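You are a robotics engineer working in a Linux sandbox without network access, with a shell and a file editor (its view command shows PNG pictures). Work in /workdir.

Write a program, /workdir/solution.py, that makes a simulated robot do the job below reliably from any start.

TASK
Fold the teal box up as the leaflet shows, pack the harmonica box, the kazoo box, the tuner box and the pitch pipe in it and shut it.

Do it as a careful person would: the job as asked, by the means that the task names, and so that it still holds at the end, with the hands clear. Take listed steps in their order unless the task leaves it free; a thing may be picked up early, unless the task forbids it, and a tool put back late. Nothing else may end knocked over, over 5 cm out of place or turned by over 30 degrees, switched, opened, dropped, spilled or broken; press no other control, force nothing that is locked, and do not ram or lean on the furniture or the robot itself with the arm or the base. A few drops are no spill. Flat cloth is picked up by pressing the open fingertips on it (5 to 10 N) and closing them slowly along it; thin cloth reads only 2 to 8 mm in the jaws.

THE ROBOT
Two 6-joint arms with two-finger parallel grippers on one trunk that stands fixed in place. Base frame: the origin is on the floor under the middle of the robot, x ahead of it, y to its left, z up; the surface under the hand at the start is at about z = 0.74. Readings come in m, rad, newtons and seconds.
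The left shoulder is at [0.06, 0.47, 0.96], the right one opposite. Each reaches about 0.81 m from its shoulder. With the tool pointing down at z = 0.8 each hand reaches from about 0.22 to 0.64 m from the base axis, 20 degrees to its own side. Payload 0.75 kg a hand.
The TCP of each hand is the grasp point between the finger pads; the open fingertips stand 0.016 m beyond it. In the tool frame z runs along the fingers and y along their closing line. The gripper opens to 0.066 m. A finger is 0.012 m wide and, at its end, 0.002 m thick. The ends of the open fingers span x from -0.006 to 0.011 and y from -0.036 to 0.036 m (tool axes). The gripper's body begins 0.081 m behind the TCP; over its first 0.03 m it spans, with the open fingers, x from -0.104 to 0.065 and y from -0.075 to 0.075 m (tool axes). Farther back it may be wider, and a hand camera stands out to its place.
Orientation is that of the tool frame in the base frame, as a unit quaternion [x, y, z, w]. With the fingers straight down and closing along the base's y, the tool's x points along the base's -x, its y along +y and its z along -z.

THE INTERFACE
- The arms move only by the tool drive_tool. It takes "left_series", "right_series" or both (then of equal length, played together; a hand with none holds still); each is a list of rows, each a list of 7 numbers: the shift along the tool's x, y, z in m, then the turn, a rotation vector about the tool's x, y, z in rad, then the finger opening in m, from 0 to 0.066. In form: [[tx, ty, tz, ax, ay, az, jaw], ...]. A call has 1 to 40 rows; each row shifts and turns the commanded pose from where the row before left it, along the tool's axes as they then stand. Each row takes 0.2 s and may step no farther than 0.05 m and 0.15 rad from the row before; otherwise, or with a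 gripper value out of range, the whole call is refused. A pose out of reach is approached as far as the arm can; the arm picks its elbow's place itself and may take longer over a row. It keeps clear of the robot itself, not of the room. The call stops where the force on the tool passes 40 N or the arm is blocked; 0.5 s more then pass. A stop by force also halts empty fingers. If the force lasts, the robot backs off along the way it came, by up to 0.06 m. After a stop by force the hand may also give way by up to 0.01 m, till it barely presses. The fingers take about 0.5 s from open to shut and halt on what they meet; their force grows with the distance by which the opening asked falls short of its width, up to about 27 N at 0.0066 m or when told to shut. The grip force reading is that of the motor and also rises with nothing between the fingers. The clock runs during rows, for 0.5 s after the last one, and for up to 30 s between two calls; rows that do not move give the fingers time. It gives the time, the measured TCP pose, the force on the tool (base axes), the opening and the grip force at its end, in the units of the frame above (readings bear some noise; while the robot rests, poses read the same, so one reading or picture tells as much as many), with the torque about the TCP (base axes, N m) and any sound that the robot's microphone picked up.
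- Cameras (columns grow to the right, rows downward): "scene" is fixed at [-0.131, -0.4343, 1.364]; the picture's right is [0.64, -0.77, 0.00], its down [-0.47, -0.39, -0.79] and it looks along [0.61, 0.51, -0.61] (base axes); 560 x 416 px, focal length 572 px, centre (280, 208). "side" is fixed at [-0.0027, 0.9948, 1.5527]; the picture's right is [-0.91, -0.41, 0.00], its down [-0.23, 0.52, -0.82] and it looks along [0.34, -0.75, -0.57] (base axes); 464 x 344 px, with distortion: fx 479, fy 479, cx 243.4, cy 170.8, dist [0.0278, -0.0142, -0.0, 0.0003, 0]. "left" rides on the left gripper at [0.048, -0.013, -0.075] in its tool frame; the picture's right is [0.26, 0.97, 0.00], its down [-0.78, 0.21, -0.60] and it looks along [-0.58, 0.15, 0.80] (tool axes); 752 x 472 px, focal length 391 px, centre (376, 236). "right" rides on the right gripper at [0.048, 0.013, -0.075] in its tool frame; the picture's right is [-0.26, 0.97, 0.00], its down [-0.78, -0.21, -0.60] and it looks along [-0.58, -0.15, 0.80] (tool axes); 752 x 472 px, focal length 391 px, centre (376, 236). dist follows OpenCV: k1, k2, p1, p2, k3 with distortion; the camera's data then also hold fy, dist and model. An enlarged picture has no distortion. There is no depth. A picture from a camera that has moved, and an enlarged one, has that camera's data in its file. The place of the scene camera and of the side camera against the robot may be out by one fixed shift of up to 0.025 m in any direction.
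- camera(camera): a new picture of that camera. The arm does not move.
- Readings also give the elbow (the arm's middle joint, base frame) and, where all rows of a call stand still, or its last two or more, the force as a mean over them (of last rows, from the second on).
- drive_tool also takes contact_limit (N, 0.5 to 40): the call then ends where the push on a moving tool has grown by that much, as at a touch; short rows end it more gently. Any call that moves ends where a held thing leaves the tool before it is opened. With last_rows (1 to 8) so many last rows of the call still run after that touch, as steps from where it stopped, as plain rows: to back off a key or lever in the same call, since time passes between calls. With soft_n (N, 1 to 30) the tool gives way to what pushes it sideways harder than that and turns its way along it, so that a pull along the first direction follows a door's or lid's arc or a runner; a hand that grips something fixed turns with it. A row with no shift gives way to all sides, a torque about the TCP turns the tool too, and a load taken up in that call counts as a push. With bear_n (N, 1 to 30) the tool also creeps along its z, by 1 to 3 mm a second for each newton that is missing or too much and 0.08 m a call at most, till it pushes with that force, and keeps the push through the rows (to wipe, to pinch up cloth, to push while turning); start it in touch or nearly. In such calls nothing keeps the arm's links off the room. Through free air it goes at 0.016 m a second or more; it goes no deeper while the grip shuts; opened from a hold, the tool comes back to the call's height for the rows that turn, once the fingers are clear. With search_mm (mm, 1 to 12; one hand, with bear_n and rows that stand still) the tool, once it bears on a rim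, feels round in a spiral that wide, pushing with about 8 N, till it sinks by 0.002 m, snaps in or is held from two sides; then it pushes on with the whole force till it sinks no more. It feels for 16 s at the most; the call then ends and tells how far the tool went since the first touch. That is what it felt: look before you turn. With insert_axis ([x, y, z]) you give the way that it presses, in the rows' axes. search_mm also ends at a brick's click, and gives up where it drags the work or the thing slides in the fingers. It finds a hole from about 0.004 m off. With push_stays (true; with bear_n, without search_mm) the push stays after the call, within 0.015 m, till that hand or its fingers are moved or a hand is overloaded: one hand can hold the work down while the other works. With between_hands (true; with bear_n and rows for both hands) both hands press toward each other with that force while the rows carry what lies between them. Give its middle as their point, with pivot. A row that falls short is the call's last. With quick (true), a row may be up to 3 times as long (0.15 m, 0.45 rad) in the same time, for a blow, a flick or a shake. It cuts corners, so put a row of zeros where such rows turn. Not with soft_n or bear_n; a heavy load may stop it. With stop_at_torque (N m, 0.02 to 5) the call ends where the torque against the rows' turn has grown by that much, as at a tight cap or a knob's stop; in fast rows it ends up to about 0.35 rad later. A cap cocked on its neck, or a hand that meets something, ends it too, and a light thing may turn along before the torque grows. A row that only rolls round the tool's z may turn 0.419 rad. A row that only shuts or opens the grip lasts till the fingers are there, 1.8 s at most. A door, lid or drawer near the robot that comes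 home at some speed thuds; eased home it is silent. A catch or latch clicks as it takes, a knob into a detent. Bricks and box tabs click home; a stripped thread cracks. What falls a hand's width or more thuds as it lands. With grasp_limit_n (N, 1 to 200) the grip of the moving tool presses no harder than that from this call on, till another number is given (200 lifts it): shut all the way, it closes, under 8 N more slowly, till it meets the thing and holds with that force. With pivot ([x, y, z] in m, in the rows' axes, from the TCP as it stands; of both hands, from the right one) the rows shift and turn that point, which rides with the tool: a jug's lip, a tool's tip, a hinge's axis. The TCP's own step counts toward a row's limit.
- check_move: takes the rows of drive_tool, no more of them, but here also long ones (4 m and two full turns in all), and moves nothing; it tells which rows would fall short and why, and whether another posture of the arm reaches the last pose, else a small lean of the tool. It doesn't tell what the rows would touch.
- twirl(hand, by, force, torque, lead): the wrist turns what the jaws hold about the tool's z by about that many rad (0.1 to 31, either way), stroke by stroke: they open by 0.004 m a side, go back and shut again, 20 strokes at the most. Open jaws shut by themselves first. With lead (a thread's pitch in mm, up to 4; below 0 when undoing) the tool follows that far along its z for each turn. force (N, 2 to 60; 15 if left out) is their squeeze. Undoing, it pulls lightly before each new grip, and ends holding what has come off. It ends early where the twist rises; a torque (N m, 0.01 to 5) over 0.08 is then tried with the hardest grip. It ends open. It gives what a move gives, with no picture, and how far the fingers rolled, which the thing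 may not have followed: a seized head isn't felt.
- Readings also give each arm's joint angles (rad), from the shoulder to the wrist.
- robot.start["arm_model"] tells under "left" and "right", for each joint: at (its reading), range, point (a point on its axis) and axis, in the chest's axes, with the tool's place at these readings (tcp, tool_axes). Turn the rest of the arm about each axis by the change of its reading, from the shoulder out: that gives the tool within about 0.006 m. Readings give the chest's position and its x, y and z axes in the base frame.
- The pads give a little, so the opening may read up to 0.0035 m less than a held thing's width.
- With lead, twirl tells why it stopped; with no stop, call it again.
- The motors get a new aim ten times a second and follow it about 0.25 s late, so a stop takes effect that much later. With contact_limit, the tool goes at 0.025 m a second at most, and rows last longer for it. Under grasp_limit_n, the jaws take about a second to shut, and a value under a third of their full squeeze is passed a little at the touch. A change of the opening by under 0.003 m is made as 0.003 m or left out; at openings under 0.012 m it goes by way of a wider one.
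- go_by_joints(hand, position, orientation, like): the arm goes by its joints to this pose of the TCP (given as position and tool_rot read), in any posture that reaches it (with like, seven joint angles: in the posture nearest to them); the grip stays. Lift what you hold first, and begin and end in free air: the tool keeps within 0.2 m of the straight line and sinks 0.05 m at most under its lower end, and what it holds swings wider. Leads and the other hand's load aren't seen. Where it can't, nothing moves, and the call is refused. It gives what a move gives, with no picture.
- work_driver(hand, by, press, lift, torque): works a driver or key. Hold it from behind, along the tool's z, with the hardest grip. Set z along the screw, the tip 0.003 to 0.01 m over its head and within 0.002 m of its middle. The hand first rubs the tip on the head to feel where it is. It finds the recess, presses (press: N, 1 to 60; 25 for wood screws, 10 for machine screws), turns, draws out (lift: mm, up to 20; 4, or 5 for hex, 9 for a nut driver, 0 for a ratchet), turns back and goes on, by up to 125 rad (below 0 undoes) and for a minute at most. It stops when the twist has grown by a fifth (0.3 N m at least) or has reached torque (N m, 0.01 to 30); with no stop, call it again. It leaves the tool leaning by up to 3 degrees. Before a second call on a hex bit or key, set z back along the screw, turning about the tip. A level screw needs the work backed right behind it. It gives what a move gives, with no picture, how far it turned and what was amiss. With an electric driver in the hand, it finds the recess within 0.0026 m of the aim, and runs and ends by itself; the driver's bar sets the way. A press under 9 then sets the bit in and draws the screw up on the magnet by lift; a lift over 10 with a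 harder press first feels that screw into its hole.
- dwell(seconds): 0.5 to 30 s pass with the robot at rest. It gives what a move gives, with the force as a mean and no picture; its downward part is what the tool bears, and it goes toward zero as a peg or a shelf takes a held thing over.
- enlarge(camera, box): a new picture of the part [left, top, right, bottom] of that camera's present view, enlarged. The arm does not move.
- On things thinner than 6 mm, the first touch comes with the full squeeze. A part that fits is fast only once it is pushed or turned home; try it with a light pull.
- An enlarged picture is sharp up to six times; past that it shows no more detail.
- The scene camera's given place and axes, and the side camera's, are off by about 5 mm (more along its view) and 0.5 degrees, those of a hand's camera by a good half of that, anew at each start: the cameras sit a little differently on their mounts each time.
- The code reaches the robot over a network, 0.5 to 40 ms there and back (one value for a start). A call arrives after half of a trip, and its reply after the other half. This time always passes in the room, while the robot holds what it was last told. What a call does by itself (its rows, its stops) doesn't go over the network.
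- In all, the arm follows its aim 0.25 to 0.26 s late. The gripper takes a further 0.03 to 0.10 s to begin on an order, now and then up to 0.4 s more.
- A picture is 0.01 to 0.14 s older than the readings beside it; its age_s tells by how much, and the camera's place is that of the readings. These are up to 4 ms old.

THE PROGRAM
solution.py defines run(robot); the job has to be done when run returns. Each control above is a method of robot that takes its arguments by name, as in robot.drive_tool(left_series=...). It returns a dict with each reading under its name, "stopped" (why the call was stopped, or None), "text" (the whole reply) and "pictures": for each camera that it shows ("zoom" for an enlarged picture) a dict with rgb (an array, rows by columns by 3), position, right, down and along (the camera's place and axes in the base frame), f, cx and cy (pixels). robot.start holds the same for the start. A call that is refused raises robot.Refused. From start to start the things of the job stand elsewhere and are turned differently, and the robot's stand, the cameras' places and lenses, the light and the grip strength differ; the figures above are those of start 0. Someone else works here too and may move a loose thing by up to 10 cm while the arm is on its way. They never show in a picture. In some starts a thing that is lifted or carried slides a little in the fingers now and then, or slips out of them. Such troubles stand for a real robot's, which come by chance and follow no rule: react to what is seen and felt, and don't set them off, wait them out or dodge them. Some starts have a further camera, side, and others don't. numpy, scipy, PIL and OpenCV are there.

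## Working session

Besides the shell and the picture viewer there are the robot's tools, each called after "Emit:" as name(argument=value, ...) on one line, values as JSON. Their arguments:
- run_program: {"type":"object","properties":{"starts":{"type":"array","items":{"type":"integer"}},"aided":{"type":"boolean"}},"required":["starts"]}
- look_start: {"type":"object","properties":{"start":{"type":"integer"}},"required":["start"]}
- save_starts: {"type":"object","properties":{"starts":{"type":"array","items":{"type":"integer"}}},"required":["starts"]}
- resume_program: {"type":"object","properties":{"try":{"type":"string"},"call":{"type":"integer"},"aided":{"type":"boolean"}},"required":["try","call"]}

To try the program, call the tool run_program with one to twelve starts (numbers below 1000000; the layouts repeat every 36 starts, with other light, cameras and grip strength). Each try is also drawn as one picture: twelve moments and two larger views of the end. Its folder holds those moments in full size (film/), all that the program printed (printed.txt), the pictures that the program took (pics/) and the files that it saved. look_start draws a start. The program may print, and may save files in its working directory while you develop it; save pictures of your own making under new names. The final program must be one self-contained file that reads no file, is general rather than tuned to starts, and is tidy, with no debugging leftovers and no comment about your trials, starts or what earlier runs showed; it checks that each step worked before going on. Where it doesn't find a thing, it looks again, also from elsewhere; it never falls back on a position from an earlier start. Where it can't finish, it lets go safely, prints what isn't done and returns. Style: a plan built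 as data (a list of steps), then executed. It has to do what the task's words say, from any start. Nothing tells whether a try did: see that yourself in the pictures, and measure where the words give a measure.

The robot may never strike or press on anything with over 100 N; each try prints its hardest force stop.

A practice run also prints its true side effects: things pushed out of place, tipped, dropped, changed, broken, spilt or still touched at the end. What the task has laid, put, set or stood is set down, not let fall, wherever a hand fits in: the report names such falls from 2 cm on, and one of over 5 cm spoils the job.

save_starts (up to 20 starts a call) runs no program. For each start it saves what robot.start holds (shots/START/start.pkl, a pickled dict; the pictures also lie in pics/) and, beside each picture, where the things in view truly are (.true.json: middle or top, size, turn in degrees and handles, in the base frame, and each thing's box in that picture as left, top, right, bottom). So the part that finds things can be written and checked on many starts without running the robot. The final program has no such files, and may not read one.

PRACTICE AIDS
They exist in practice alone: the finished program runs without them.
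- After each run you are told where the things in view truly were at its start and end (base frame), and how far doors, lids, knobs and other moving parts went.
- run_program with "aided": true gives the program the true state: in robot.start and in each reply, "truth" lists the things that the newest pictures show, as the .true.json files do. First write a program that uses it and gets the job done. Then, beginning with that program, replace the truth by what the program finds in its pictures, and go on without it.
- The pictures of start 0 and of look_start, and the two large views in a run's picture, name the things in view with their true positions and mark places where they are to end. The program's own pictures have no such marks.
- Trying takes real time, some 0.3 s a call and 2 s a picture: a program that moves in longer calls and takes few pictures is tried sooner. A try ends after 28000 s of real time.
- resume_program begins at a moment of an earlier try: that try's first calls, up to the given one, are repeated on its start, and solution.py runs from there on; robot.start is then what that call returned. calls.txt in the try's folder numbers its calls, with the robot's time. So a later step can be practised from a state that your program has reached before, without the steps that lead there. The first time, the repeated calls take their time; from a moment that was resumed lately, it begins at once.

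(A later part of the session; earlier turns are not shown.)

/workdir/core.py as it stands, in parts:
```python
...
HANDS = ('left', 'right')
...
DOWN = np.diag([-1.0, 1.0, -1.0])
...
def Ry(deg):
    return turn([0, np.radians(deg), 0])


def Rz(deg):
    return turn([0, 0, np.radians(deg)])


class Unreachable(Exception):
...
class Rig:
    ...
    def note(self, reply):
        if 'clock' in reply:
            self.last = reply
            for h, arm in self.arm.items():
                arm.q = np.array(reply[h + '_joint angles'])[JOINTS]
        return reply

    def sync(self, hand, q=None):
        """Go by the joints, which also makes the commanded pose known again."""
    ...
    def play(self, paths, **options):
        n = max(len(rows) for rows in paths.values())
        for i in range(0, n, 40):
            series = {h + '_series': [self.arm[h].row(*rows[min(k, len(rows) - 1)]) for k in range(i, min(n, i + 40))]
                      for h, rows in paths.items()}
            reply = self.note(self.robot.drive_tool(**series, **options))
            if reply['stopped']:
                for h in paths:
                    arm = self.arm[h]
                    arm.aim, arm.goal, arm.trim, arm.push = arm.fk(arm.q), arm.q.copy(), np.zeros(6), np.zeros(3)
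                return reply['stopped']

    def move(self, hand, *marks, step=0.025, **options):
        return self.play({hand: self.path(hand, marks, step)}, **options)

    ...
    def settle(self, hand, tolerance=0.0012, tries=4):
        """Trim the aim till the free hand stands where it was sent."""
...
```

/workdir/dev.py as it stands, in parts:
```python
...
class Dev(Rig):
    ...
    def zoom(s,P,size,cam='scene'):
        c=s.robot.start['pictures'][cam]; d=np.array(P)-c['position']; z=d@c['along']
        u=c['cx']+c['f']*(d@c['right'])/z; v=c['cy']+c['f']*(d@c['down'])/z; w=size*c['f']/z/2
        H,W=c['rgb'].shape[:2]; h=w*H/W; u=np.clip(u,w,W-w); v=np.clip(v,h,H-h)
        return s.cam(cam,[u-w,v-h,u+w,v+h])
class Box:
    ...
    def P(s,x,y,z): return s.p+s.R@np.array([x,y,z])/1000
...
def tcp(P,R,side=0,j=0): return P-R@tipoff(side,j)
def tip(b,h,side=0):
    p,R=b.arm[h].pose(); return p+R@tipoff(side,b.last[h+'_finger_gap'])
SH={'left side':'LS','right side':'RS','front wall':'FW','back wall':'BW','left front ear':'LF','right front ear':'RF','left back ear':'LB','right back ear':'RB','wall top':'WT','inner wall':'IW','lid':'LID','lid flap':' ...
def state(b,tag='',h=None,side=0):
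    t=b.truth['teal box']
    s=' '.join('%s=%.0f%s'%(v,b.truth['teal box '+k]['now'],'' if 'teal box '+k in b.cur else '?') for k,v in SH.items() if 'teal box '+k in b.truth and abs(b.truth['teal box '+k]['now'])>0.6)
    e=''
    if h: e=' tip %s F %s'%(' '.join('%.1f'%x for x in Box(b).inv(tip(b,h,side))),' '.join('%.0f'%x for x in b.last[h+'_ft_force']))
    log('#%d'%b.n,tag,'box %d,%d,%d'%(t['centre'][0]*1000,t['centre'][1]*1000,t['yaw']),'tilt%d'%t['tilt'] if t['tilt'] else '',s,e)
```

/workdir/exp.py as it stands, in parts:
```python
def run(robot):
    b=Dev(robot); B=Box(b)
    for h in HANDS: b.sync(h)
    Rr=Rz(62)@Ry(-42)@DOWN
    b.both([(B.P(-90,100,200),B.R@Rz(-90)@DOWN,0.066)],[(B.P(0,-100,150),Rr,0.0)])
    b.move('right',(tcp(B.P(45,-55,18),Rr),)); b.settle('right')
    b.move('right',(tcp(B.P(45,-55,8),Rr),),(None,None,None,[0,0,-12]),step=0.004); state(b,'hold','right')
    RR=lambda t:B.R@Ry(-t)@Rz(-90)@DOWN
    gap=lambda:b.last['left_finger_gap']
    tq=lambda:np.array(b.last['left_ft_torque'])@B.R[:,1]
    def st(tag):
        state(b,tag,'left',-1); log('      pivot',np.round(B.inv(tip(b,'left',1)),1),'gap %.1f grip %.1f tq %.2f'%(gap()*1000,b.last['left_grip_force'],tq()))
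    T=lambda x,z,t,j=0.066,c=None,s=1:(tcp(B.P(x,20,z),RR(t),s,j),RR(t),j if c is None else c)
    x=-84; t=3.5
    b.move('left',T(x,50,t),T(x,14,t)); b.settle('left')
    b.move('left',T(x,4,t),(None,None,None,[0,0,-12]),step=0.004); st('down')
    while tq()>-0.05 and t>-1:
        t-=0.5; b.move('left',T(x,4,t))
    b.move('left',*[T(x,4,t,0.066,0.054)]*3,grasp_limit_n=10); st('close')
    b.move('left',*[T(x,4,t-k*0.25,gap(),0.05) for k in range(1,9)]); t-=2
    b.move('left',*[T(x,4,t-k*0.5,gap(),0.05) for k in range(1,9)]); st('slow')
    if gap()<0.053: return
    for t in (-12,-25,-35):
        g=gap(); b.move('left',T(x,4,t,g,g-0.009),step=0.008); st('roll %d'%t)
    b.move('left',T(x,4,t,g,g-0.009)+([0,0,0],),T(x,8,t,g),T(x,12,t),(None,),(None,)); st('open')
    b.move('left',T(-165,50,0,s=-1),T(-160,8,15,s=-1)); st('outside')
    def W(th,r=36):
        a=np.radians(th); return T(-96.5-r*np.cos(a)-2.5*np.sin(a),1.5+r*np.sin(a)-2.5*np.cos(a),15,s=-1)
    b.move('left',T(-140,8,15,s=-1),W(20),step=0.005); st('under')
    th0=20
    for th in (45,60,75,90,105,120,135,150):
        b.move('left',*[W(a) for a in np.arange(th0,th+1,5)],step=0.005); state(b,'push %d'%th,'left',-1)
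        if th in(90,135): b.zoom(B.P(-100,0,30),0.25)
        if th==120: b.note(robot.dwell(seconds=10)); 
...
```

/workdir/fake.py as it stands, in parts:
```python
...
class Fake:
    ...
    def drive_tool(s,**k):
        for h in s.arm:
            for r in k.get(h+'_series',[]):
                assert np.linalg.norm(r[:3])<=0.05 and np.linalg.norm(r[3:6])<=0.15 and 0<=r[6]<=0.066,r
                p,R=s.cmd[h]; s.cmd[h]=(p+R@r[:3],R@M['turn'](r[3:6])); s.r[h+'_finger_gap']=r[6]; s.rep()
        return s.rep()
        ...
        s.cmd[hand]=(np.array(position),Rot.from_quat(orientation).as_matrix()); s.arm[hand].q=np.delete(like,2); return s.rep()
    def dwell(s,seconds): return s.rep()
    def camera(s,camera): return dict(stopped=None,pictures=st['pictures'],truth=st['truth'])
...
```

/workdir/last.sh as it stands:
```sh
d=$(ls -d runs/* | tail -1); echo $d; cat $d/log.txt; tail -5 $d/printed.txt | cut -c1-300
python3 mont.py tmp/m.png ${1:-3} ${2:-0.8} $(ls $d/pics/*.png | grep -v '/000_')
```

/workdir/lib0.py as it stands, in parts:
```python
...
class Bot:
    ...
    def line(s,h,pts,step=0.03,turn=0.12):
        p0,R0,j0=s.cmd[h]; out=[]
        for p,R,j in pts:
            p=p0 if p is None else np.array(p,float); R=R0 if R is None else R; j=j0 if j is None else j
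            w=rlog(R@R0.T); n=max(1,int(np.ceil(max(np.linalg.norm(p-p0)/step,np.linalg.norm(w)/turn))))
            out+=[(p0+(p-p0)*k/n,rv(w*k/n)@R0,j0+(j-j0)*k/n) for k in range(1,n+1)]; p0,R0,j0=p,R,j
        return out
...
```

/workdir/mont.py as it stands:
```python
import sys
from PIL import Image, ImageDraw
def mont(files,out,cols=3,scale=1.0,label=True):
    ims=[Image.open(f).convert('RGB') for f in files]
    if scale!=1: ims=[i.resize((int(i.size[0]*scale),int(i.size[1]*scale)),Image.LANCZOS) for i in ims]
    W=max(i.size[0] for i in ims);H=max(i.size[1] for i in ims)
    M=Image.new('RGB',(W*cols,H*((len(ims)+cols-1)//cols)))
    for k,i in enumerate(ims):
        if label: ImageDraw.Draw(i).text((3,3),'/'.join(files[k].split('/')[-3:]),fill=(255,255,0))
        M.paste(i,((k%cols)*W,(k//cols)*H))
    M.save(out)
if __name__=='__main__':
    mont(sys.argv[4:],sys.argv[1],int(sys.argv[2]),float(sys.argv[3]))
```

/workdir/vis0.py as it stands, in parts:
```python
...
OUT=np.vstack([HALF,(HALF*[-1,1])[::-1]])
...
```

```bash
cd /workdir; sh last.sh 3 0.9
```

```text
runs/016_start2
#9 hold box 399,106,19    tip 46.2 -54.2 8.5 F -5 -8 25
#15 down box 399,106,19    tip -151.5 21.9 0.2 F 3 -5 27
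      pivot [-86.1  21.8   4.2] gap 65.5 grip 0.1 tq 0.98
#19 close box 399,106,19    tip -144.0 21.2 1.2 F -3 5 20
      pivot [-85.7  21.    3.4] gap 58.3 grip 9.5 tq -0.73
#21 slow box 399,106,19  LS=8  tip -143.6 22.2 6.7 F -6 7 20
      pivot [-85.8  22.    2.9] gap 58.0 grip 8.7 tq -0.90
#22 roll -12 box 399,106,19  LS=17  tip -141.5 21.5 14.9 F -6 10 23
      pivot [-85.4  21.5   3.1] gap 57.3 grip 8.9 tq -0.74
#23 roll -25 box 399,106,19  LS=30  tip -136.6 22.0 24.5 F -7 7 21
      pivot [-88.   21.8   3. ] gap 53.2 grip 6.8 tq -0.55
#24 roll -35 box 399,106,19  LS=29  tip -137.8 22.5 23.4 F -6 6 22
      pivot [-91.   22.1   2.6] gap 51.2 grip 7.6 tq -0.62
#25 open box 399,106,19  LS=11  tip -154.9 22.3 41.6 F 10 -12 -7
      pivot [-94.8  21.9  14.5] gap 66.0 grip 0.1 tq 0.03
#26 outside box 399,106,19  LS=11  tip -177.7 18.8 33.3 F 1 -3 4
      pivot [-113.4   18.2   47.9] gap 66.0 grip 0.0 tq 0.08
#27 under box 399,106,19  LS=11  tip -146.8 15.9 37.4 F 1 -5 -7
      pivot [-82.6  15.8  52.6] gap 66.0 grip 0.0 tq 0.07
#28 push 45 box 399,106,19  LS=11  tip -140.4 16.1 52.9 F 0 -0 -8
#29   rel box 399,106,19  LS=11  tip -147.3 17.1 41.0 F 2 -0 5
#30 push 60 box 399,106,19  LS=11  tip -132.7 17.2 57.5 F 1 -2 -8
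#31   rel box 399,107,19  LS=11  tip -145.6 18.0 43.3 F 1 -2 5
#32 push 75 box 399,107,19  LS=11  tip -123.4 15.2 61.2 F -1 -0 -9
#33   rel box 399,107,19  LS=11  tip -143.2 17.5 44.8 F 0 2 4
#34 push 90 box 399,107,19  LS=11  tip -114.3 15.4 63.5 F -1 1 -5
#36   rel box 399,107,19  LS=11  tip -141.6 17.0 48.9 F 1 -2 5
#37 push 105 box 399,107,19  LS=11  tip -107.4 16.4 61.5 F -5 9 4
#38   rel box 399,107,19  LS=11  tip -140.6 17.8 50.2 F 1 -2 6
#39 push 120 box 399,107,19  LS=11  tip -98.2 16.4 60.8 F -5 9 3
#41   rel box 399,107,19  LS=11  tip -139.1 17.2 53.2 F 1 -1 5
#42 push 135 box 399,107,19  LS=11  tip -90.1 14.9 52.1 F -5 9 3
#44   rel box 399,107,19  LS=11  tip -135.6 18.0 54.9 F 1 -2 5
#45 push 150 box 400,107,19  LS=11  tip -84.2 15.2 46.2 F -6 9 2
#46   rel box 400,107,19  LS=11  tip -133.9 16.6 56.6 F 0 -2 5
#47 up box 400,107,19  LS=11  tip -161.6 18.5 128.5 F 1 -2 -7
      pivot [-94.3  18.6 126.7] gap 66.0 grip 0.1 tq -0.13
#48 10s box 400,107,19  LS=11 
#49 40s box 400,107,19  LS=11 
```

```bash
cd /workdir; grep -h -B1 -A12 "check_move" runs/011_start2/log.txt | head -30; head -c 1500 runs/011_start2/log.txt; grep -n check_move runs/011_start2/solution.py | head
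```

```text
#9 hold box 399,106,19    tip 20.7 -54.5 7.1 F -7 -10 29
```

```bash
cd /workdir; grep -l check_move runs/*/solution.py; for f in $(grep -l check_move runs/*/solution.py); do d=$(dirname $f); grep -n check_move $f; cat $d/log.txt 2>/dev/null| cut -c1-400 | head -24; done; tail -c 800 runs/011_start2/printed.txt
```

```text
runs/003_start0/solution.py
runs/009_start2/solution.py
27:    r=robot.check_move(left_series=[[0,0,0.5,0,0,0,0.0]]); print(r)
244:    try: log(tag,b.robot.check_move(**ser)['text'][:330])
left alone every row is in reach
both left hand would fall short: row 2 (row 2: the arm would meet the other arm; short by 0.189 m and 0.0 rad; another posture of the arm reaches the last pose)
slab down 0.76 left hand would fall short: row 3 (row 3: the arm would meet the robot's body; short by 0.135 m and 0.0 rad; no clear posture reaches the last pose from here)
slab down 0.80 left hand would fall short: row 3 (row 3: the arm would meet the robot's body; short by 0.096 m and 0.0 rad; no clear posture reaches the last pose from here)
slab down 0.84 left hand would fall short: row 3 (row 3: the arm would meet the robot's body; short by 0.087 m and 0.0 rad; no clear posture reaches the last pose from here)
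slab z-90 0.76 left hand would fall short: row 3 (row 3: the arm would meet the robot's body; short by 0.154 m and 0.0 rad; no clear posture reaches the last pose from here)
slab z-90 0.80 left hand would fall short: row 3 (row 3: the arm would meet the robot's body; short by 0.137 m and 0.0 rad; no clear posture reaches the last pose from here)
slab z-90 0.84 left hand would fall short: row 3 (row 3: the arm would meet the robot's body; short by 0.119 m and 0.0 rad; no clear posture reaches the last pose from here)
slab z-180 0.76 left hand would fall short: row 3 (row 3: the arm would meet the robot's body; short by 0.105 m and 0.0 rad; no clear posture reaches the last pose from here)
slab z-180 0.80 left hand would fall short: row 3 (row 3: the arm would meet the robot's body; short by 0.097 m and 0.0 rad; no clear posture reaches the last pose from here)
slab z-180 0.84 left hand would fall short: row 3 (row 3: the arm would meet the robot's body; short by 0.082 m and 0.0 rad; no clear posture reaches the last pose from here)
rail-rail left hand would fall short: row 3 (row 3: the arm would meet the other arm; short by 0.089 m and 0.0 rad; another posture of the arm reaches the last pose)
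cam-cam left hand would fall short: row 3 (row 3: the arm would meet the other arm; short by 0.13 m and 0.0 rad; another posture of the arm reaches the last pose)
cam-rail left hand would fall short: row 3 (row 3: the arm would meet the other arm; short by 0.13 m and 0.0 rad; another posture of the arm reaches the last pose)
back-back left hand would fall short: row 3 (row 3: the arm would meet the other arm; short by 0.082 m and 0.0 rad; another posture of the arm reaches the last pose)
back-rail left hand would fall short: row 3 (row 3: the arm would meet the other arm; short by 0.082 m and 0.0 rad; another posture of the arm reaches the last pose)
runpy.run_path("solution.py")["run"](Robot())
  File "solution.py", line 246, in run
    b.move('left',T(-152,50),T(-152,12)); b.settle('left'); state(b,'above','left',1)
    ~~~~~~^^^^^^^^^^^^^^^^^^^^^^^^^^^^^^
  File "solution.py", line 174, in move
    return self.play({hand: self.path(hand, marks, step)}, **options)
                            ~~~~~~~~~^^^^^^^^^^^^^^^^^^^
  File "solution.py", line 159, in path
    q = arm.ik(p0 + (p - p0) * u, turn(w * u) @ R0, q + arm.offset) - arm.offset
        ~~~~~~^^^^^^^^^^^^^^^^^^^^^^^^^^^^^^^^^^^^^^^^^^^^^^^^^^^^^
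  File "solution.py", line 95, in ik
    raise Unreachable('%s arm: joint at its end %s' % (self.name, q))
<run_path>.Unreachable: left arm: joint at its end [ 1.07451947  0.36894726  1.73673403 -0.13842846  1.01976274  3.04764276]
```

```bash
cd /workdir; python3 - <<'EOF'
s=open('core.py').read()
s=s.replace("""            series = {h + '_series'""","""            before = {h: dict(vars(self.arm[h])) for h in paths}
            series = {h + '_series'""")
s=s.replace("""            reply = self.note(self.robot.drive_tool(**series, **options))
""","""            verdict = self.robot.check_move(**series)['text']
            if 'short' in verdict:
                for h in paths:
                    vars(self.arm[h]).update(before[h])
                raise Unreachable(verdict)
            reply = self.note(self.robot.drive_tool(**series, **options))
""")
open('core.py','w').write(s)
s=open('fake.py').read()
s=s.replace("    def dwell(","    def check_move(s,**k): return {'text':'ok'}\n    def dwell(")
open('fake.py','w').write(s)
s=open('exp.py').read()
s=s.replace("B.P(45,-55,18)","B.P(55,-112,18)").replace("B.P(45,-55,8)","B.P(55,-112,8)").replace("B.P(x,20,z)","B.P(x,45,z)").replace(",15,s=-1",",5,s=-1")
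open('exp.py','w').write(s)
EOF
cat core.py dev.py exp.py > solution.py; python3 fake.py 2
```

```text
dry run ok
```

Emit:
run_program(starts=[2], aided=true)

```text
start 2: the program ran to its end; ended at 130 s after 75 calls; force stops 0; side effects: kit box front is still touched; picture: runs/017_start2/film.png
truly, at the start (base frame, m): teal box middle [0.399, 0.106, 0.741], turned 19.0 degrees; harmonica box middle [0.383, -0.19, 0.759], turned -88.0 degrees; teal box inside top [0.398, 0.107, 0.743], turned 19.0 degrees; kazoo box middle [0.456, -0.186, 0.759], turned -85.0 degrees; tuner box middle [0.309, -0.195, 0.759], turned -91.0 degrees; pitch pipe middle [0.533, -0.181, 0.757], turned -86.0 degrees; goods board middle [0.423, -0.188, 0.744], turned -86.0 degrees; teal box left side middle [0.285, 0.066, 0.741], turned to 0.0 degrees (shut 90.0, open 0.0); teal box left front ear middle [0.318, -0.031, 0.741], turned to -0.0 degrees (shut 90.0, open 0.0); teal box left back ear middle [0.252, 0.161, 0.741], turned to 0.0 degrees (shut 90.0, open 0.0); teal box inner wall middle [0.449, -0.041, 0.741], turned to -0.0 degrees (shut 90.0, open 0.0); teal box front wall middle [0.432, 0.01, 0.741], turned to -0.0 degrees (shut 90.0, open 0.0); teal box wall top middle [0.441, -0.016, 0.741], turned to -0.0 degrees (shut 90.0, open 0.0); teal box back wall middle [0.366, 0.201, 0.741], turned to -0.0 degrees (shut 90.0, open 0.0); teal box left lid wing middle [0.229, 0.258, 0.741], turned to 0.0 degrees (shut 90.0, open 0.0); teal box lid middle [0.334, 0.291, 0.741], turned to 0.0 degrees (shut 90.0, open 0.0)
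truly, at the end (base frame, m): teal box middle [0.41, 0.114, 0.742], turned 14.0 degrees; harmonica box middle [0.383, -0.19, 0.759], turned -88.0 degrees; teal box inside top [0.41, 0.116, 0.743], turned 14.0 degrees; kazoo box middle [0.456, -0.186, 0.759], turned -85.0 degrees; tuner box middle [0.309, -0.195, 0.759], turned -91.0 degrees; pitch pipe middle [0.533, -0.181, 0.757], turned -86.0 degrees; teal box wall top middle [0.441, -0.01, 0.741], turned to 1.0 degrees (shut 90.0, open 0.0); teal box front wall middle [0.434, 0.016, 0.741], turned to 0.0 degrees (shut 90.0, open 0.0); teal box inner wall middle [0.447, -0.036, 0.742], turned to -0.0 degrees (shut 90.0, open 0.0); teal box right front ear middle [0.551, 0.044, 0.742], turned to 1.3 degrees (shut 90.0, open 0.0); teal box left side middle [0.302, 0.087, 0.761], turned to 52.2 degrees (shut 90.0, open 0.0); teal box left back ear middle [0.278, 0.185, 0.761], turned to 0.0 degrees (shut 90.0, open 0.0); teal box right side middle [0.527, 0.143, 0.742], turned to 0.1 degrees (shut 90.0, open 0.0); teal box left front ear middle [0.327, -0.012, 0.761], turned to 1.2 degrees (shut 90.0, open 0.0); teal box back wall middle [0.386, 0.212, 0.742], turned to -0.3 degrees (shut 90.0, open 0.0); goods board middle [0.423, -0.188, 0.744], turned -86.0 degrees
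truly, parts that move: teal box left side turns from 90 (shut) to 0 (open) degrees: 0 at the start, 0 to 98.3 on the way, 52.2 at the end; teal box left front ear turns from 90 (shut) to 0 (open) degrees: -0 at the start, -0 to 1.3 on the way, 1.2 at the end; teal box left back ear turns from 90 (shut) to 0 (open) degrees: 0 at the start, 0 to 0.1 on the way, 0 at the end; teal box inner wall turns from 90 (shut) to 0 (open) degrees: -0 at the start, -0 to -0 on the way, -0 at the end; teal box front wall turns from 90 (shut) to 0 (open) degrees: -0 at the start, -0.2 to 2.9 on the way, 0 at the end; teal box wall top turns from 90 (shut) to 0 (open) degrees: -0 at the start, -0 to 1 on the way, 1 at the end; teal box back wall turns from 90 (shut) to 0 (open) degrees: -0 at the start, -1 to 0.1 on the way, -0.3 at the end; teal box left lid wing turns from 90 (shut) to 0 (open) degrees: 0 at the start, 0 to 0 on the way, -0 at the end
```

```bash
cd /workdir; sh last.sh 3 0.9
```

```text
runs/017_start2
#5 hold box 399,106,19  WT=1  tip 55.7 -110.8 8.4 F 0 -2 23
#7 down box 399,106,19  WT=1  tip -149.7 46.0 0.4 F 2 -4 29
      pivot [-84.3  45.8   4.3] gap 65.5 grip 0.1 tq 1.09
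#11 close box 399,106,19  WT=1  tip -143.7 45.7 0.7 F 1 1 17
      pivot [-84.3  45.7   3. ] gap 59.5 grip 9.2 tq -0.28
#13 slow box 399,106,19  LS=7 WT=1  tip -143.4 46.5 6.2 F -3 2 22
      pivot [-84.5  46.5   2.5] gap 59.0 grip 9.2 tq -0.95
#14 roll -12 box 399,106,19  LS=17 WT=1  tip -141.7 46.2 14.6 F -9 10 24
      pivot [-84.5  46.3   2.6] gap 58.5 grip 8.2 tq -1.00
#15 roll -25 box 399,106,19  LS=33 WT=1  tip -136.1 46.8 26.6 F -7 10 24
      pivot [-84.4  46.9   3. ] gap 56.8 grip 8.1 tq -0.86
#16 roll -35 box 399,106,19  LS=11 WT=1  tip -123.5 47.0 28.8 F -6 6 20
      pivot [-85.5  47.2   2.9] gap 46.0 grip 0.1 tq -0.52
#17 open box 399,106,19  LS=11 WT=1  tip -137.9 45.4 49.5 F 10 -10 -6
      pivot [-83.9  45.6  11.6] gap 66.0 grip 0.1 tq -0.12
#18 outside box 399,106,19  LS=11 WT=1  tip -160.8 45.6 9.9 F 0 0 5
      pivot [-95.   45.7  15.5] gap 66.0 grip 0.0 tq 0.12
#19 under box 399,106,19  LS=15 WT=1  tip -142.1 43.9 11.3 F -5 -2 -8
      pivot [-76.4  42.4  16.5] gap 66.0 grip 0.5 tq 0.03
#20 push 45 box 400,107,19 tilt2 LS=26 FW=2 BW=-1 RF=2 WT=1  tip -139.4 44.4 24.2 F -6 -1 -11
#21   rel box 400,107,19  LS=18 RF=1 WT=1  tip -141.5 45.2 14.4 F -2 -3 5
#22 push 60 box 401,108,18 tilt2 LS=31 FW=2 BW=-1 RF=2 WT=1  tip -138.1 42.0 29.2 F -6 -0 -9
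#23   rel box 401,108,18 tilt1 LS=20 BW=-1 RF=1 WT=1  tip -140.9 41.2 18.0 F -2 -1 5
#24 push 75 box 405,109,17 tilt3 LS=34 FW=3 BW=-1 LF=1 RF=3 WT=1  tip -135.3 41.2 33.4 F -7 0 -10
#25   rel box 405,109,17 tilt1 LS=23 BW=-1 LF=1 RF=1 WT=1  tip -140.6 39.9 20.5 F -0 -1 5
#26 push 90 box 406,109,17  LS=53 LF=1 RF=1 WT=1  tip -125.0 38.5 38.1 F -8 4 -0
#28   rel box 406,109,16  LS=32 LF=1 RF=1 WT=1  tip -137.9 36.3 25.1 F 0 -2 4
#29 push 105 box 406,110,16  LS=65 LF=1 RF=1 WT=1  tip -117.6 34.4 38.9 F -12 8 4
#30   rel box 406,110,16  LS=36 LF=1 RF=1 WT=1  tip -135.0 36.8 25.9 F 1 -1 4
#31 push 120 box 406,110,16  LS=81 LF=1 RF=1 WT=1  tip -103.3 34.0 36.5 F -10 8 4
#33   rel box 407,110,16  LS=48 LF=1 RF=1 WT=1  tip -133.4 35.5 28.7 F 2 -1 5
#34 push 135 box 407,110,16  LS=87 LF=1 RF=1 WT=1  tip -98.8 33.5 30.7 F -11 7 5
#36   rel box 408,111,15  LS=49 LF=1 RF=1 WT=1  tip -131.5 33.1 31.9 F 1 -1 4
#37 push 150 box 408,111,15  LS=98 LF=1 RF=1 WT=1  tip -94.6 30.8 23.8 F -12 7 8
#38   rel box 410,114,14  LS=52 LF=1 RF=1 WT=1  tip -132.5 28.4 30.7 F 1 -2 5
#39 up box 410,114,14  LS=52 LF=1 RF=1 WT=1  tip -165.2 27.0 99.5 F 0 -0 -7
      pivot [-83.2  45.5  99.7] gap 66.0 grip 0.1 tq -0.17
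#40 10s box 410,114,14  LS=52 LF=1 RF=1 WT=1 
#41 40s box 410,114,14  LS=52 LF=1 RF=1 WT=1 
```

```bash
cd /workdir
cat top.py; cat vis0.py; python3 -c "
import json
print(json.dumps(json.load(open('shots/5/pics/000_scene.true.json')))[:1500])"
```

```text
import json,glob,numpy as np,cv2,pickle
def proj(c,P):
    d=P-np.array(c['position']); z=d@np.array(c['along'])
    return np.stack([c['cx']+c['f']*(d@np.array(c['right']))/z, c['cy']+c['f']*(d@np.array(c['down']))/z],-1)
S=400
Y,X=np.meshgrid(np.arange(0.75,-0.45,-1/S),np.arange(0.85,0.0,-1/S))
P=np.stack([X,Y,0*X+0.742],-1)
tiles=[]
for s in range(20):
    c=json.load(open(f'shots/{s}/pics/000_scene.json')); im=cv2.imread(f'shots/{s}/pics/000_scene.png')
    uv=proj(c,P).astype(np.float32)-0.5
    w=cv2.remap(im,uv[...,0],uv[...,1],cv2.INTER_LINEAR)
    px=lambda x,y:(int((0.75-y)*S),int((0.85-x)*S))
    for r in (0.6,0.74):
        cv2.circle(w,px(0.06,-0.47),int(r*S),(0,0,255),1)
    cv2.circle(w,px(0.06,0.47),int(0.6*S),(0,255,0),1)
    for x in (0.2,0.4,0.6): cv2.line(w,px(x,0.75),px(x,-0.45),(255,255,255),1)
    cv2.line(w,px(0,0),px(1,0),(255,255,255),1)
    cv2.putText(w,str(s),(5,20),0,0.7,(0,255,255),2)
    tiles.append(w)
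    print(s,c['position'],c['f'], json.load(open(f'shots/{s}/pics/000_side.json'))['position'])
cv2.imwrite('tmp/m.png',np.vstack([np.hstack(tiles[i:i+4]) for i in range(0,20,4)]))
import numpy as np,cv2
from scipy.optimize import least_squares
from scipy.ndimage import map_coordinates
from scipy.spatial.transform import Rotation as Rot
HALF=np.array([(0,-178.3),(35.3,-178.3),(38.3,-181.3),(68.3,-181.3),(71.3,-178.3),(91,-178.3),(94,-128),(94,-126),(98.5,-126),(98.5,-82),(97.2,-77),(97.2,-75),(100.3,-75),(100.3,-133.2),(132.7,-133.2),(143,-113.3),(143,-74),(145,-74),(145,74),(143,74),(143,108.2),(132.7,128.2),(100.3,128.2),(100.3,74),(96.7,74),(96.7,124.5),(93,124.5),(93,131),(100,133.5),(108,138.5),(115.5,146),(123,157),(131,173.5),(132,177),(132,245.5),(93.3,261),(93.3,267.5),(87.3,267.5),(75.5,307.3),(0,307.3)])/1000
OUT=np.vstack([HALF,(HALF*[-1,1])[::-1]])
SLOTS=[np.array([(s*35.3,-67.7),(s*71.8,-67.7),(s*71.8,-72.7),(s*35.3,-72.7)])/1000 for s in(1,-1)]
S=4000;X0,Y0=-0.35,-0.4
def _sdf():
    m=np.zeros((int(0.95*S),int(0.7*S)),np.uint8)
    f=lambda p:np.round((p-[X0,Y0])*S*16).astype(np.int32)
    cv2.fillPoly(m,[f(OUT)],1,shift=4)
    cv2.fillPoly(m,[f(s) for s in SLOTS],0,shift=4)
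    return (cv2.distanceTransform(1-m,cv2.DIST_L2,5)-cv2.distanceTransform(m,cv2.DIST_L2,5))/S
SDF=_sdf()
def sdf(xy): return map_coordinates(SDF,[(xy[:,1]-Y0)*S,(xy[:,0]-X0)*S],order=1,mode='nearest')
def tealness(rgb):
    im=cv2.GaussianBlur(rgb.astype(np.float32),(0,0),0.7)
    R,G,B=im[...,0],im[...,1],im[...,2]
    t=np.minimum(G,B*1.15)-R
    return t,t/(G+12),im.max(2)
def edges(rgb,hand=True):
    t,r,v=tealness(rgb)
    m=((r>0.25)&(t>14)).astype(np.uint8)
    top=cv2.dilate(t*m,np.ones((7,7)))
    soft=t/np.maximum(top,14)
    m2=((soft>0.5)&(cv2.dilate(m,np.ones((3,3)))>0)&(r>0.12)).astype(np.uint8)
    dark=cv2.morphologyEx(((v<60)&(m==0)).astype(np.uint8),cv2.MORPH_OPEN,np.ones((13,13) if hand else (5,5)))
    bad=cv2.dilate(dark,np.ones((25,25) if hand else (7,7)))>0
    P=[]
    for ax in (0,1):
        a=(slice(None,-1),slice(None)) if ax==0 else (slice(None),slice(None,-1)); b=(slice(1,None),slice(None)) if ax==0 else (slice(None),slice(1,None))
        e=(m2[a]!=m2[b])&~bad[a]&(np.abs(soft[a]-soft[b])>0.12)
        y,x=np.nonzero(e); f=np.clip((0.5-soft[a][e])/(soft[b][e]-soft[a][e]),0,1)
        P.append(np.stack([x+0.5+(f if ax==1 else 0),y+0.5+(f if ax==0 else 0)],1))
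    return np.vstack(P)
def camR(c): return Rot.from_matrix(np.column_stack([c['right'],c['down'],c['along']])).as_matrix()
def fitcam(c,rgb,bp,bR,hand=True):
    uv=edges(rgb,hand); d=np.column_stack([(uv-[c['cx'],c['cy']])/c['f'],np.ones(len(uv))])
    C0=bR.T@(np.array(c['position'])-bp); R0=bR.T@camR(c)
    def res(x):
        R=Rot.from_rotvec(x[3:]).as_matrix()@R0; C=C0+x[:3]
        w=d@R.T; s=(0.003-C[2])/np.minimum(w[:,2],-0.05)
        return np.r_[sdf(C[:2]+w[:,:2]*s[:,None])*c['f']/s, x[:3]/0.01, x[3:]/0.05]
    x=np.zeros(6)
    for sc in (20,6,2,0.8):
        o=least_squares(res,x,loss='cauchy',f_scale=sc,x_scale=[.01]*3+[.03]*3,diff_step=None); x=o.x
    r=res(x)[:-6]; cov=np.linalg.inv(o.jac.T@o.jac)
    return bp+bR@(C0+x[:3]), bR@Rot.from_rotvec(x[3:]).as_matrix()@R0, r, np.sqrt(np.diag(cov)),uv
{"time_s": 0.0, "things": [{"name": "teal box", "centre": [0.521, 0.236, 0.741], "size": [0.193, 0.153, 0.003], "yaw": 5.0, "tilt": 0, "foot_top_z": [0.74, 0.743], "box": [207, 224, 312, 279]}, {"name": "harmonica box", "centre": [0.402, -0.122, 0.759], "size": [0.108, 0.034, 0.023], "yaw": -77.0, "tilt": 0, "foot_top_z": [0.748, 0.771], "box": [354, 172, 373, 200]}, {"name": "teal box inside", "top": [0.521, 0.238, 0.743], "size": [0.166, 0.116], "yaw": 5.0}, {"name": "kazoo box", "centre": [0.473, -0.104, 0.759], "size": [0.1, 0.03, 0.022], "yaw": -74.0, "tilt": 0, "foot_top_z": [0.748, 0.77], "box": [328, 171, 344, 196]}, {"name": "tuner box", "centre": [0.33, -0.14, 0.759], "size": [0.062, 0.044, 0.022], "yaw": -80.0, "tilt": 0, "foot_top_z": [0.748, 0.77], "box": [382, 179, 402, 199]}, {"name": "pitch pipe", "centre": [0.548, -0.084, 0.757], "size": [0.048, 0.048, 0.019], "yaw": -76.0, "tilt": 0, "foot_top_z": [0.748, 0.767], "box": [299, 174, 317, 188]}, {"name":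 "teal box left front ear", "centre": [0.41, 0.124, 0.741], "handles": [[0.422, 0.102, 0.741]], "moves": "turns", "axis": [-1.0, -0.09, 0.0], "pivot": [0.407, 0.153, 0.741], "now": -0.0, "shut_open": [90.0, 0.0], "box": [313, 228, 335, 245]}, {"name": "teal box left side", "centre": [0.401, 0.226, 0.741], "moves": "turns", "axis": [-0.09, 1.0, 0.0], "pivot": [0.425, 0.228, 0.741], "now": 0.0, "shut_open": [90.0, 0.0], "box": [289, 241, 331, 283]}, {"name": "goods board", "centre": [0.441, -0.112, 0.744], "size":
```

```bash
cd /workdir; cat > top.py <<'EOF'
import json,glob,numpy as np,cv2,pickle,sys
from vis0 import OUT
def proj(c,P):
    d=P-np.array(c['position']); z=d@np.array(c['along'])
    return np.stack([c['cx']+c['f']*(d@np.array(c['right']))/z, c['cy']+c['f']*(d@np.array(c['down']))/z],-1)
S=360
Y,X=np.meshgrid(np.arange(0.85,-0.42,-1/S),np.arange(0.9,0.05,-1/S))
P=np.stack([X,Y,0*X+0.742],-1)
tiles=[]
for s in range(20):
    w=0
    for cam in ('side','scene'):
        try: c=json.load(open(f'shots/{s}/pics/000_{cam}.json'))
        except: continue
        im=cv2.imread(f'shots/{s}/pics/000_{cam}.png')
        uv=proj(c,P).astype(np.float32)-0.5
        v=cv2.remap(im,uv[...,0],uv[...,1],cv2.INTER_LINEAR)
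        w=v if np.isscalar(w) else np.where((v.max(2)>70)[...,None],v,w)
    w=np.ascontiguousarray(w)
    px=lambda x,y:(int((0.85-y)*S),int((0.9-x)*S))
    cv2.circle(w,px(0.06,-0.47),int(0.59*S),(0,0,255),1)
    cv2.circle(w,px(0.06,0.47),int(0.59*S),(0,255,0),1)
    for x in (0.2,0.4,0.6): cv2.line(w,px(x,0.85),px(x,0.8),(255,255,255),1)
    for y in (-0.2,0,0.2,0.4,0.6): cv2.line(w,px(0.05,y),px(0.1,y),(255,255,255),1)
    T={}
    for f in glob.glob(f'shots/{s}/pics/*.true.json'):
        for t in json.load(open(f))['things']: T[t['name']]=t
    t=T['teal box']; a=np.radians(t['yaw']); R=np.array([[np.cos(a),-np.sin(a)],[np.sin(a),np.cos(a)]])
    cv2.polylines(w,[np.array([px(*(R@p+t['centre'][:2])) for p in OUT])],True,(255,0,255),1)
    cv2.putText(w,'%d: %.2f %.2f %d'%(s,t['centre'][0],t['centre'][1],t['yaw']),(5,20),0,0.6,(0,255,255),2)
    tiles.append(w)
cv2.imwrite('tmp/m.png',np.vstack([np.hstack(tiles[i:i+4]) for i in range(0,20,4)]))
EOF
python3 top.py
```

```text
(no output)
```

View /workdir/tmp/m.png

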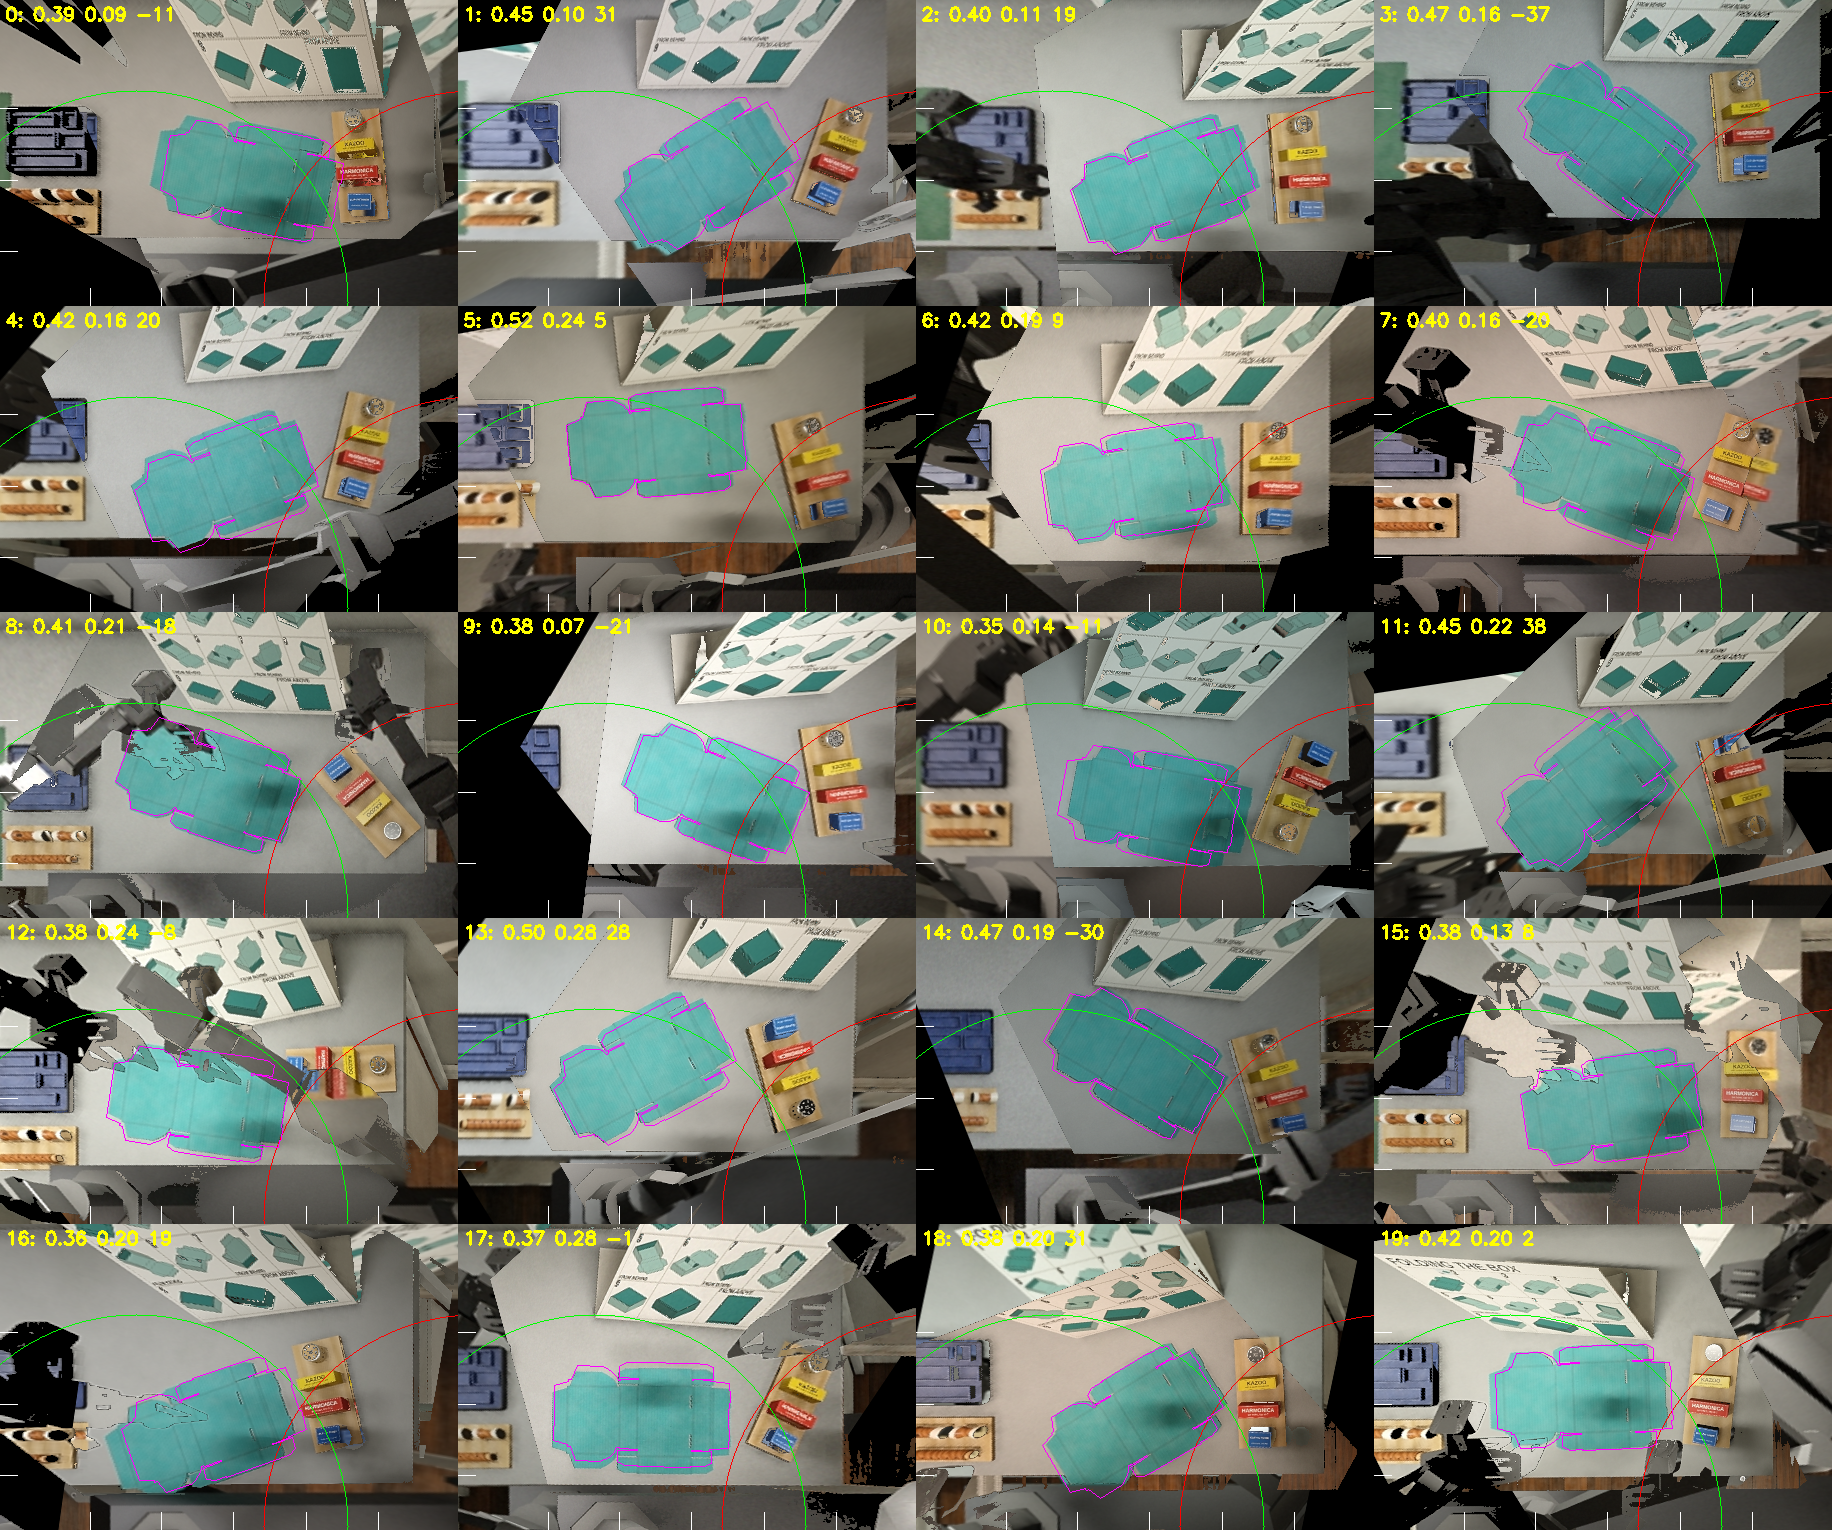

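```bash
cd /workdir
cat > prim.py <<'EOF'
class Frame:
    """A place on the table; coordinates in it are in mm."""
    def __init__(self, p, yaw):
        self.p, self.yaw, self.R = np.array([p[0], p[1], 0.74]), yaw, Rz(yaw)
    def at(self, x, y, z=0):
        return self.p + self.R @ np.array([x, y, z]) / 1000
    def local(self, p):
        return self.R.T @ (p - self.p) * 1000
    def sub(self, x, y, yaw):
        return Frame(self.at(x, y), self.yaw + yaw)

def boxframe(b):
    t = b.truth['teal box']; return Frame(t['centre'], t['yaw'])

class Pinch:
    """Hand astride a crease: frame x points inward; the inner finger stands on the card."""
    def __init__(self, b, hand, frame, flip):
        self.b, self.hand, self.F, self.s = b, hand, frame, flip
    def R(self, t):
        return self.F.R @ Ry(-t) @ Rz(-90 * self.s) @ DOWN
    def inner(self, u, z, t, gap, jaw=None, push=None):
        R = self.R(t)
        return tcp(self.F.at(u, 0, z), R, self.s, gap / 1000), R, max(0, gap if jaw is None else jaw) / 1000, None if push is None else [0, 0, -push]
    def outer(self, u, z, t, gap, jaw=None, push=None):
        R = self.R(t)
        return tcp(self.F.at(u, 0, z), R, -self.s, gap / 1000), R, max(0, gap if jaw is None else jaw) / 1000, None if push is None else [0, 0, -push]
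    def gap(self): return self.b.last[self.hand + '_finger_gap'] * 1000
    def grip(self): return self.b.last[self.hand + '_grip_force']
    def torque(self): return np.array(self.b.last[self.hand + '_ft_torque']) @ self.F.R[:, 1]
    def go(self, *marks, **k): return self.b.move(self.hand, *marks, **k)
    def st(self, tag):
        f = lambda s: ','.join('%.1f' % x for x in self.F.local(tip(self.b, self.hand, s))[[0, 2]])
        state(self.b, tag, extra='out %s in %s gap %.1f grip %.1f F %s tq %.2f' % (f(-self.s), f(self.s), self.gap(), self.grip(), ','.join('%.0f' % x for x in self.F.R.T @ self.b.last[self.hand + '_ft_force']), self.torque()))
    def roll(self, u, t):
        for _ in range(3):
            g = self.gap(); self.go(self.inner(u, 3.5, t, g, g - 9), step=0.008)
            if g - self.gap() < 4: break
    def touch(self, u, t):
        for _ in range(12):
            g = self.gap(); self.go(self.inner(u, 3.5, t, max(0, g - 5), g - 9), (None,), step=0.004)
            if self.grip() > 4 or g < 12: break
    def lift(self, u):
        t = 3.5
        self.go(self.inner(u, 70, t, 66), self.inner(u, 14, t, 66)); self.b.settle(self.hand)
        self.go(self.inner(u, 4, t, 66), (None, None, None, [0, 0, -11]), step=0.004); self.st('down')
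        while self.torque() > -0.05 and t > -1:
            t -= 0.5; self.go(self.inner(u, 4, t, 66))
        self.go(*[self.inner(u, 4, t, 66, 54)] * 3, grasp_limit_n=10); self.st('close')
        g = self.gap()
        self.go(*[self.inner(u, 3.5, t - k, g, g - 9) for k in np.r_[0.25:2.1:0.25, 2.5:6.1:0.5]]); self.st('slow')
        return g - self.gap() < 5

def drag(b, goal, force=3):
    B = boxframe(b)
    a = Pinch(b, 'left', B.sub(0, 40, 0), 1)
    a.go(a.inner(33, 60, 0, 66), a.inner(33, 14, 0, 66)); b.settle('left')
    a.go(a.inner(33, 3.5, 0, 66), (None, None, None, [0, 0, -force]), step=0.004); a.st('press')
    for k in (0.25, 0.5, 0.75, 1):
        a.F = Frame(B.p + (goal.p - B.p) * k, B.yaw + (goal.yaw - B.yaw) * k).sub(0, 40, 0)
        a.go(a.inner(33, 3.5, 0, 66), step=0.008); a.st('drag')
    a.go((None, None, None, [0, 0, 0]), a.inner(33, 70, 0, 66)); a.st('off')
EOF
python3 - <<'EOF'
s=open('dev.py').read()
s=s.replace("def state(b,tag='',h=None,side=0):","def state(b,tag='',h=None,side=0,extra=''):").replace("    e=''\n","    e=extra\n")
open('dev.py','w').write(s)
EOF
cat > exp.py <<'EOF'
def run(robot):
    b=Dev(robot)
    for h in HANDS: b.sync(h)
    drag(b,Frame((0.41,0.25),0))
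    B=boxframe(b)
    a=Pinch(b,'left',B.sub(-96.5,0,0),1)
    u=13
    if not a.lift(u): return
    for t in (-12,-22): a.roll(u,t)
    a.st('stroke1')
    a.go(a.inner(u,3.5,t,a.gap()),a.inner(u,3.5,t,66),a.inner(u,3.5,0,66),step=0.006); a.st('rest')
    a.touch(u,0); a.st('touch')
    for t in (-12,-24,-33,-42): a.roll(u,t); a.st('roll')
    a.go(a.inner(u,3.5,t,a.gap()),a.inner(u,3.5,t,66),step=0.004); a.go(a.inner(u,3.5,-15,66,push=0),a.inner(u,10,-15,66)); a.st('rest')
    u=19
    a.go(a.inner(u,10,0,66),a.inner(u,3.5,0,66),a.inner(u,3.5,0,66,push=12),step=0.006); a.st('down')
    a.touch(u,0); a.st('touch')
    for t in (-12,-24,-34,-44): a.roll(u,t); a.st('roll')
    for g in (40,35,30,25,20):
        if g<a.gap(): a.go(a.inner(u,3.5,t,g),(None,),step=0.003,grasp_limit_n=18); a.st('close')
    b.zoom(B.at(-96,0,30),0.25)
    for dw in (0,5,10,30):
        a.go(a.inner(u,3.5,t,20),(None,),step=0.003); a.st('close')
        if dw: b.note(robot.dwell(seconds=dw)); a.st('held %d'%dw)
        a.go(a.inner(u,3.5,t,35),a.inner(u,3.5,-15,60),step=0.006); a.st('rest')
        a.go(a.inner(u,3.5,-15,45),a.inner(u,3.5,t,35),step=0.006)
    a.go(a.inner(u,3.5,-15,60),a.inner(u,3.5,-5,66,push=0),a.inner(u,80,0,66),step=0.01); a.st('up')
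    b.note(robot.dwell(seconds=30)); a.st('30s')
EOF
cat > mk.sh <<'EOF'
cat core.py dev.py prim.py exp.py > solution.py; python3 fake.py ${1:-2} 2>&1 | tail -4
EOF
sh mk.sh
```

```text
dry run ok
```

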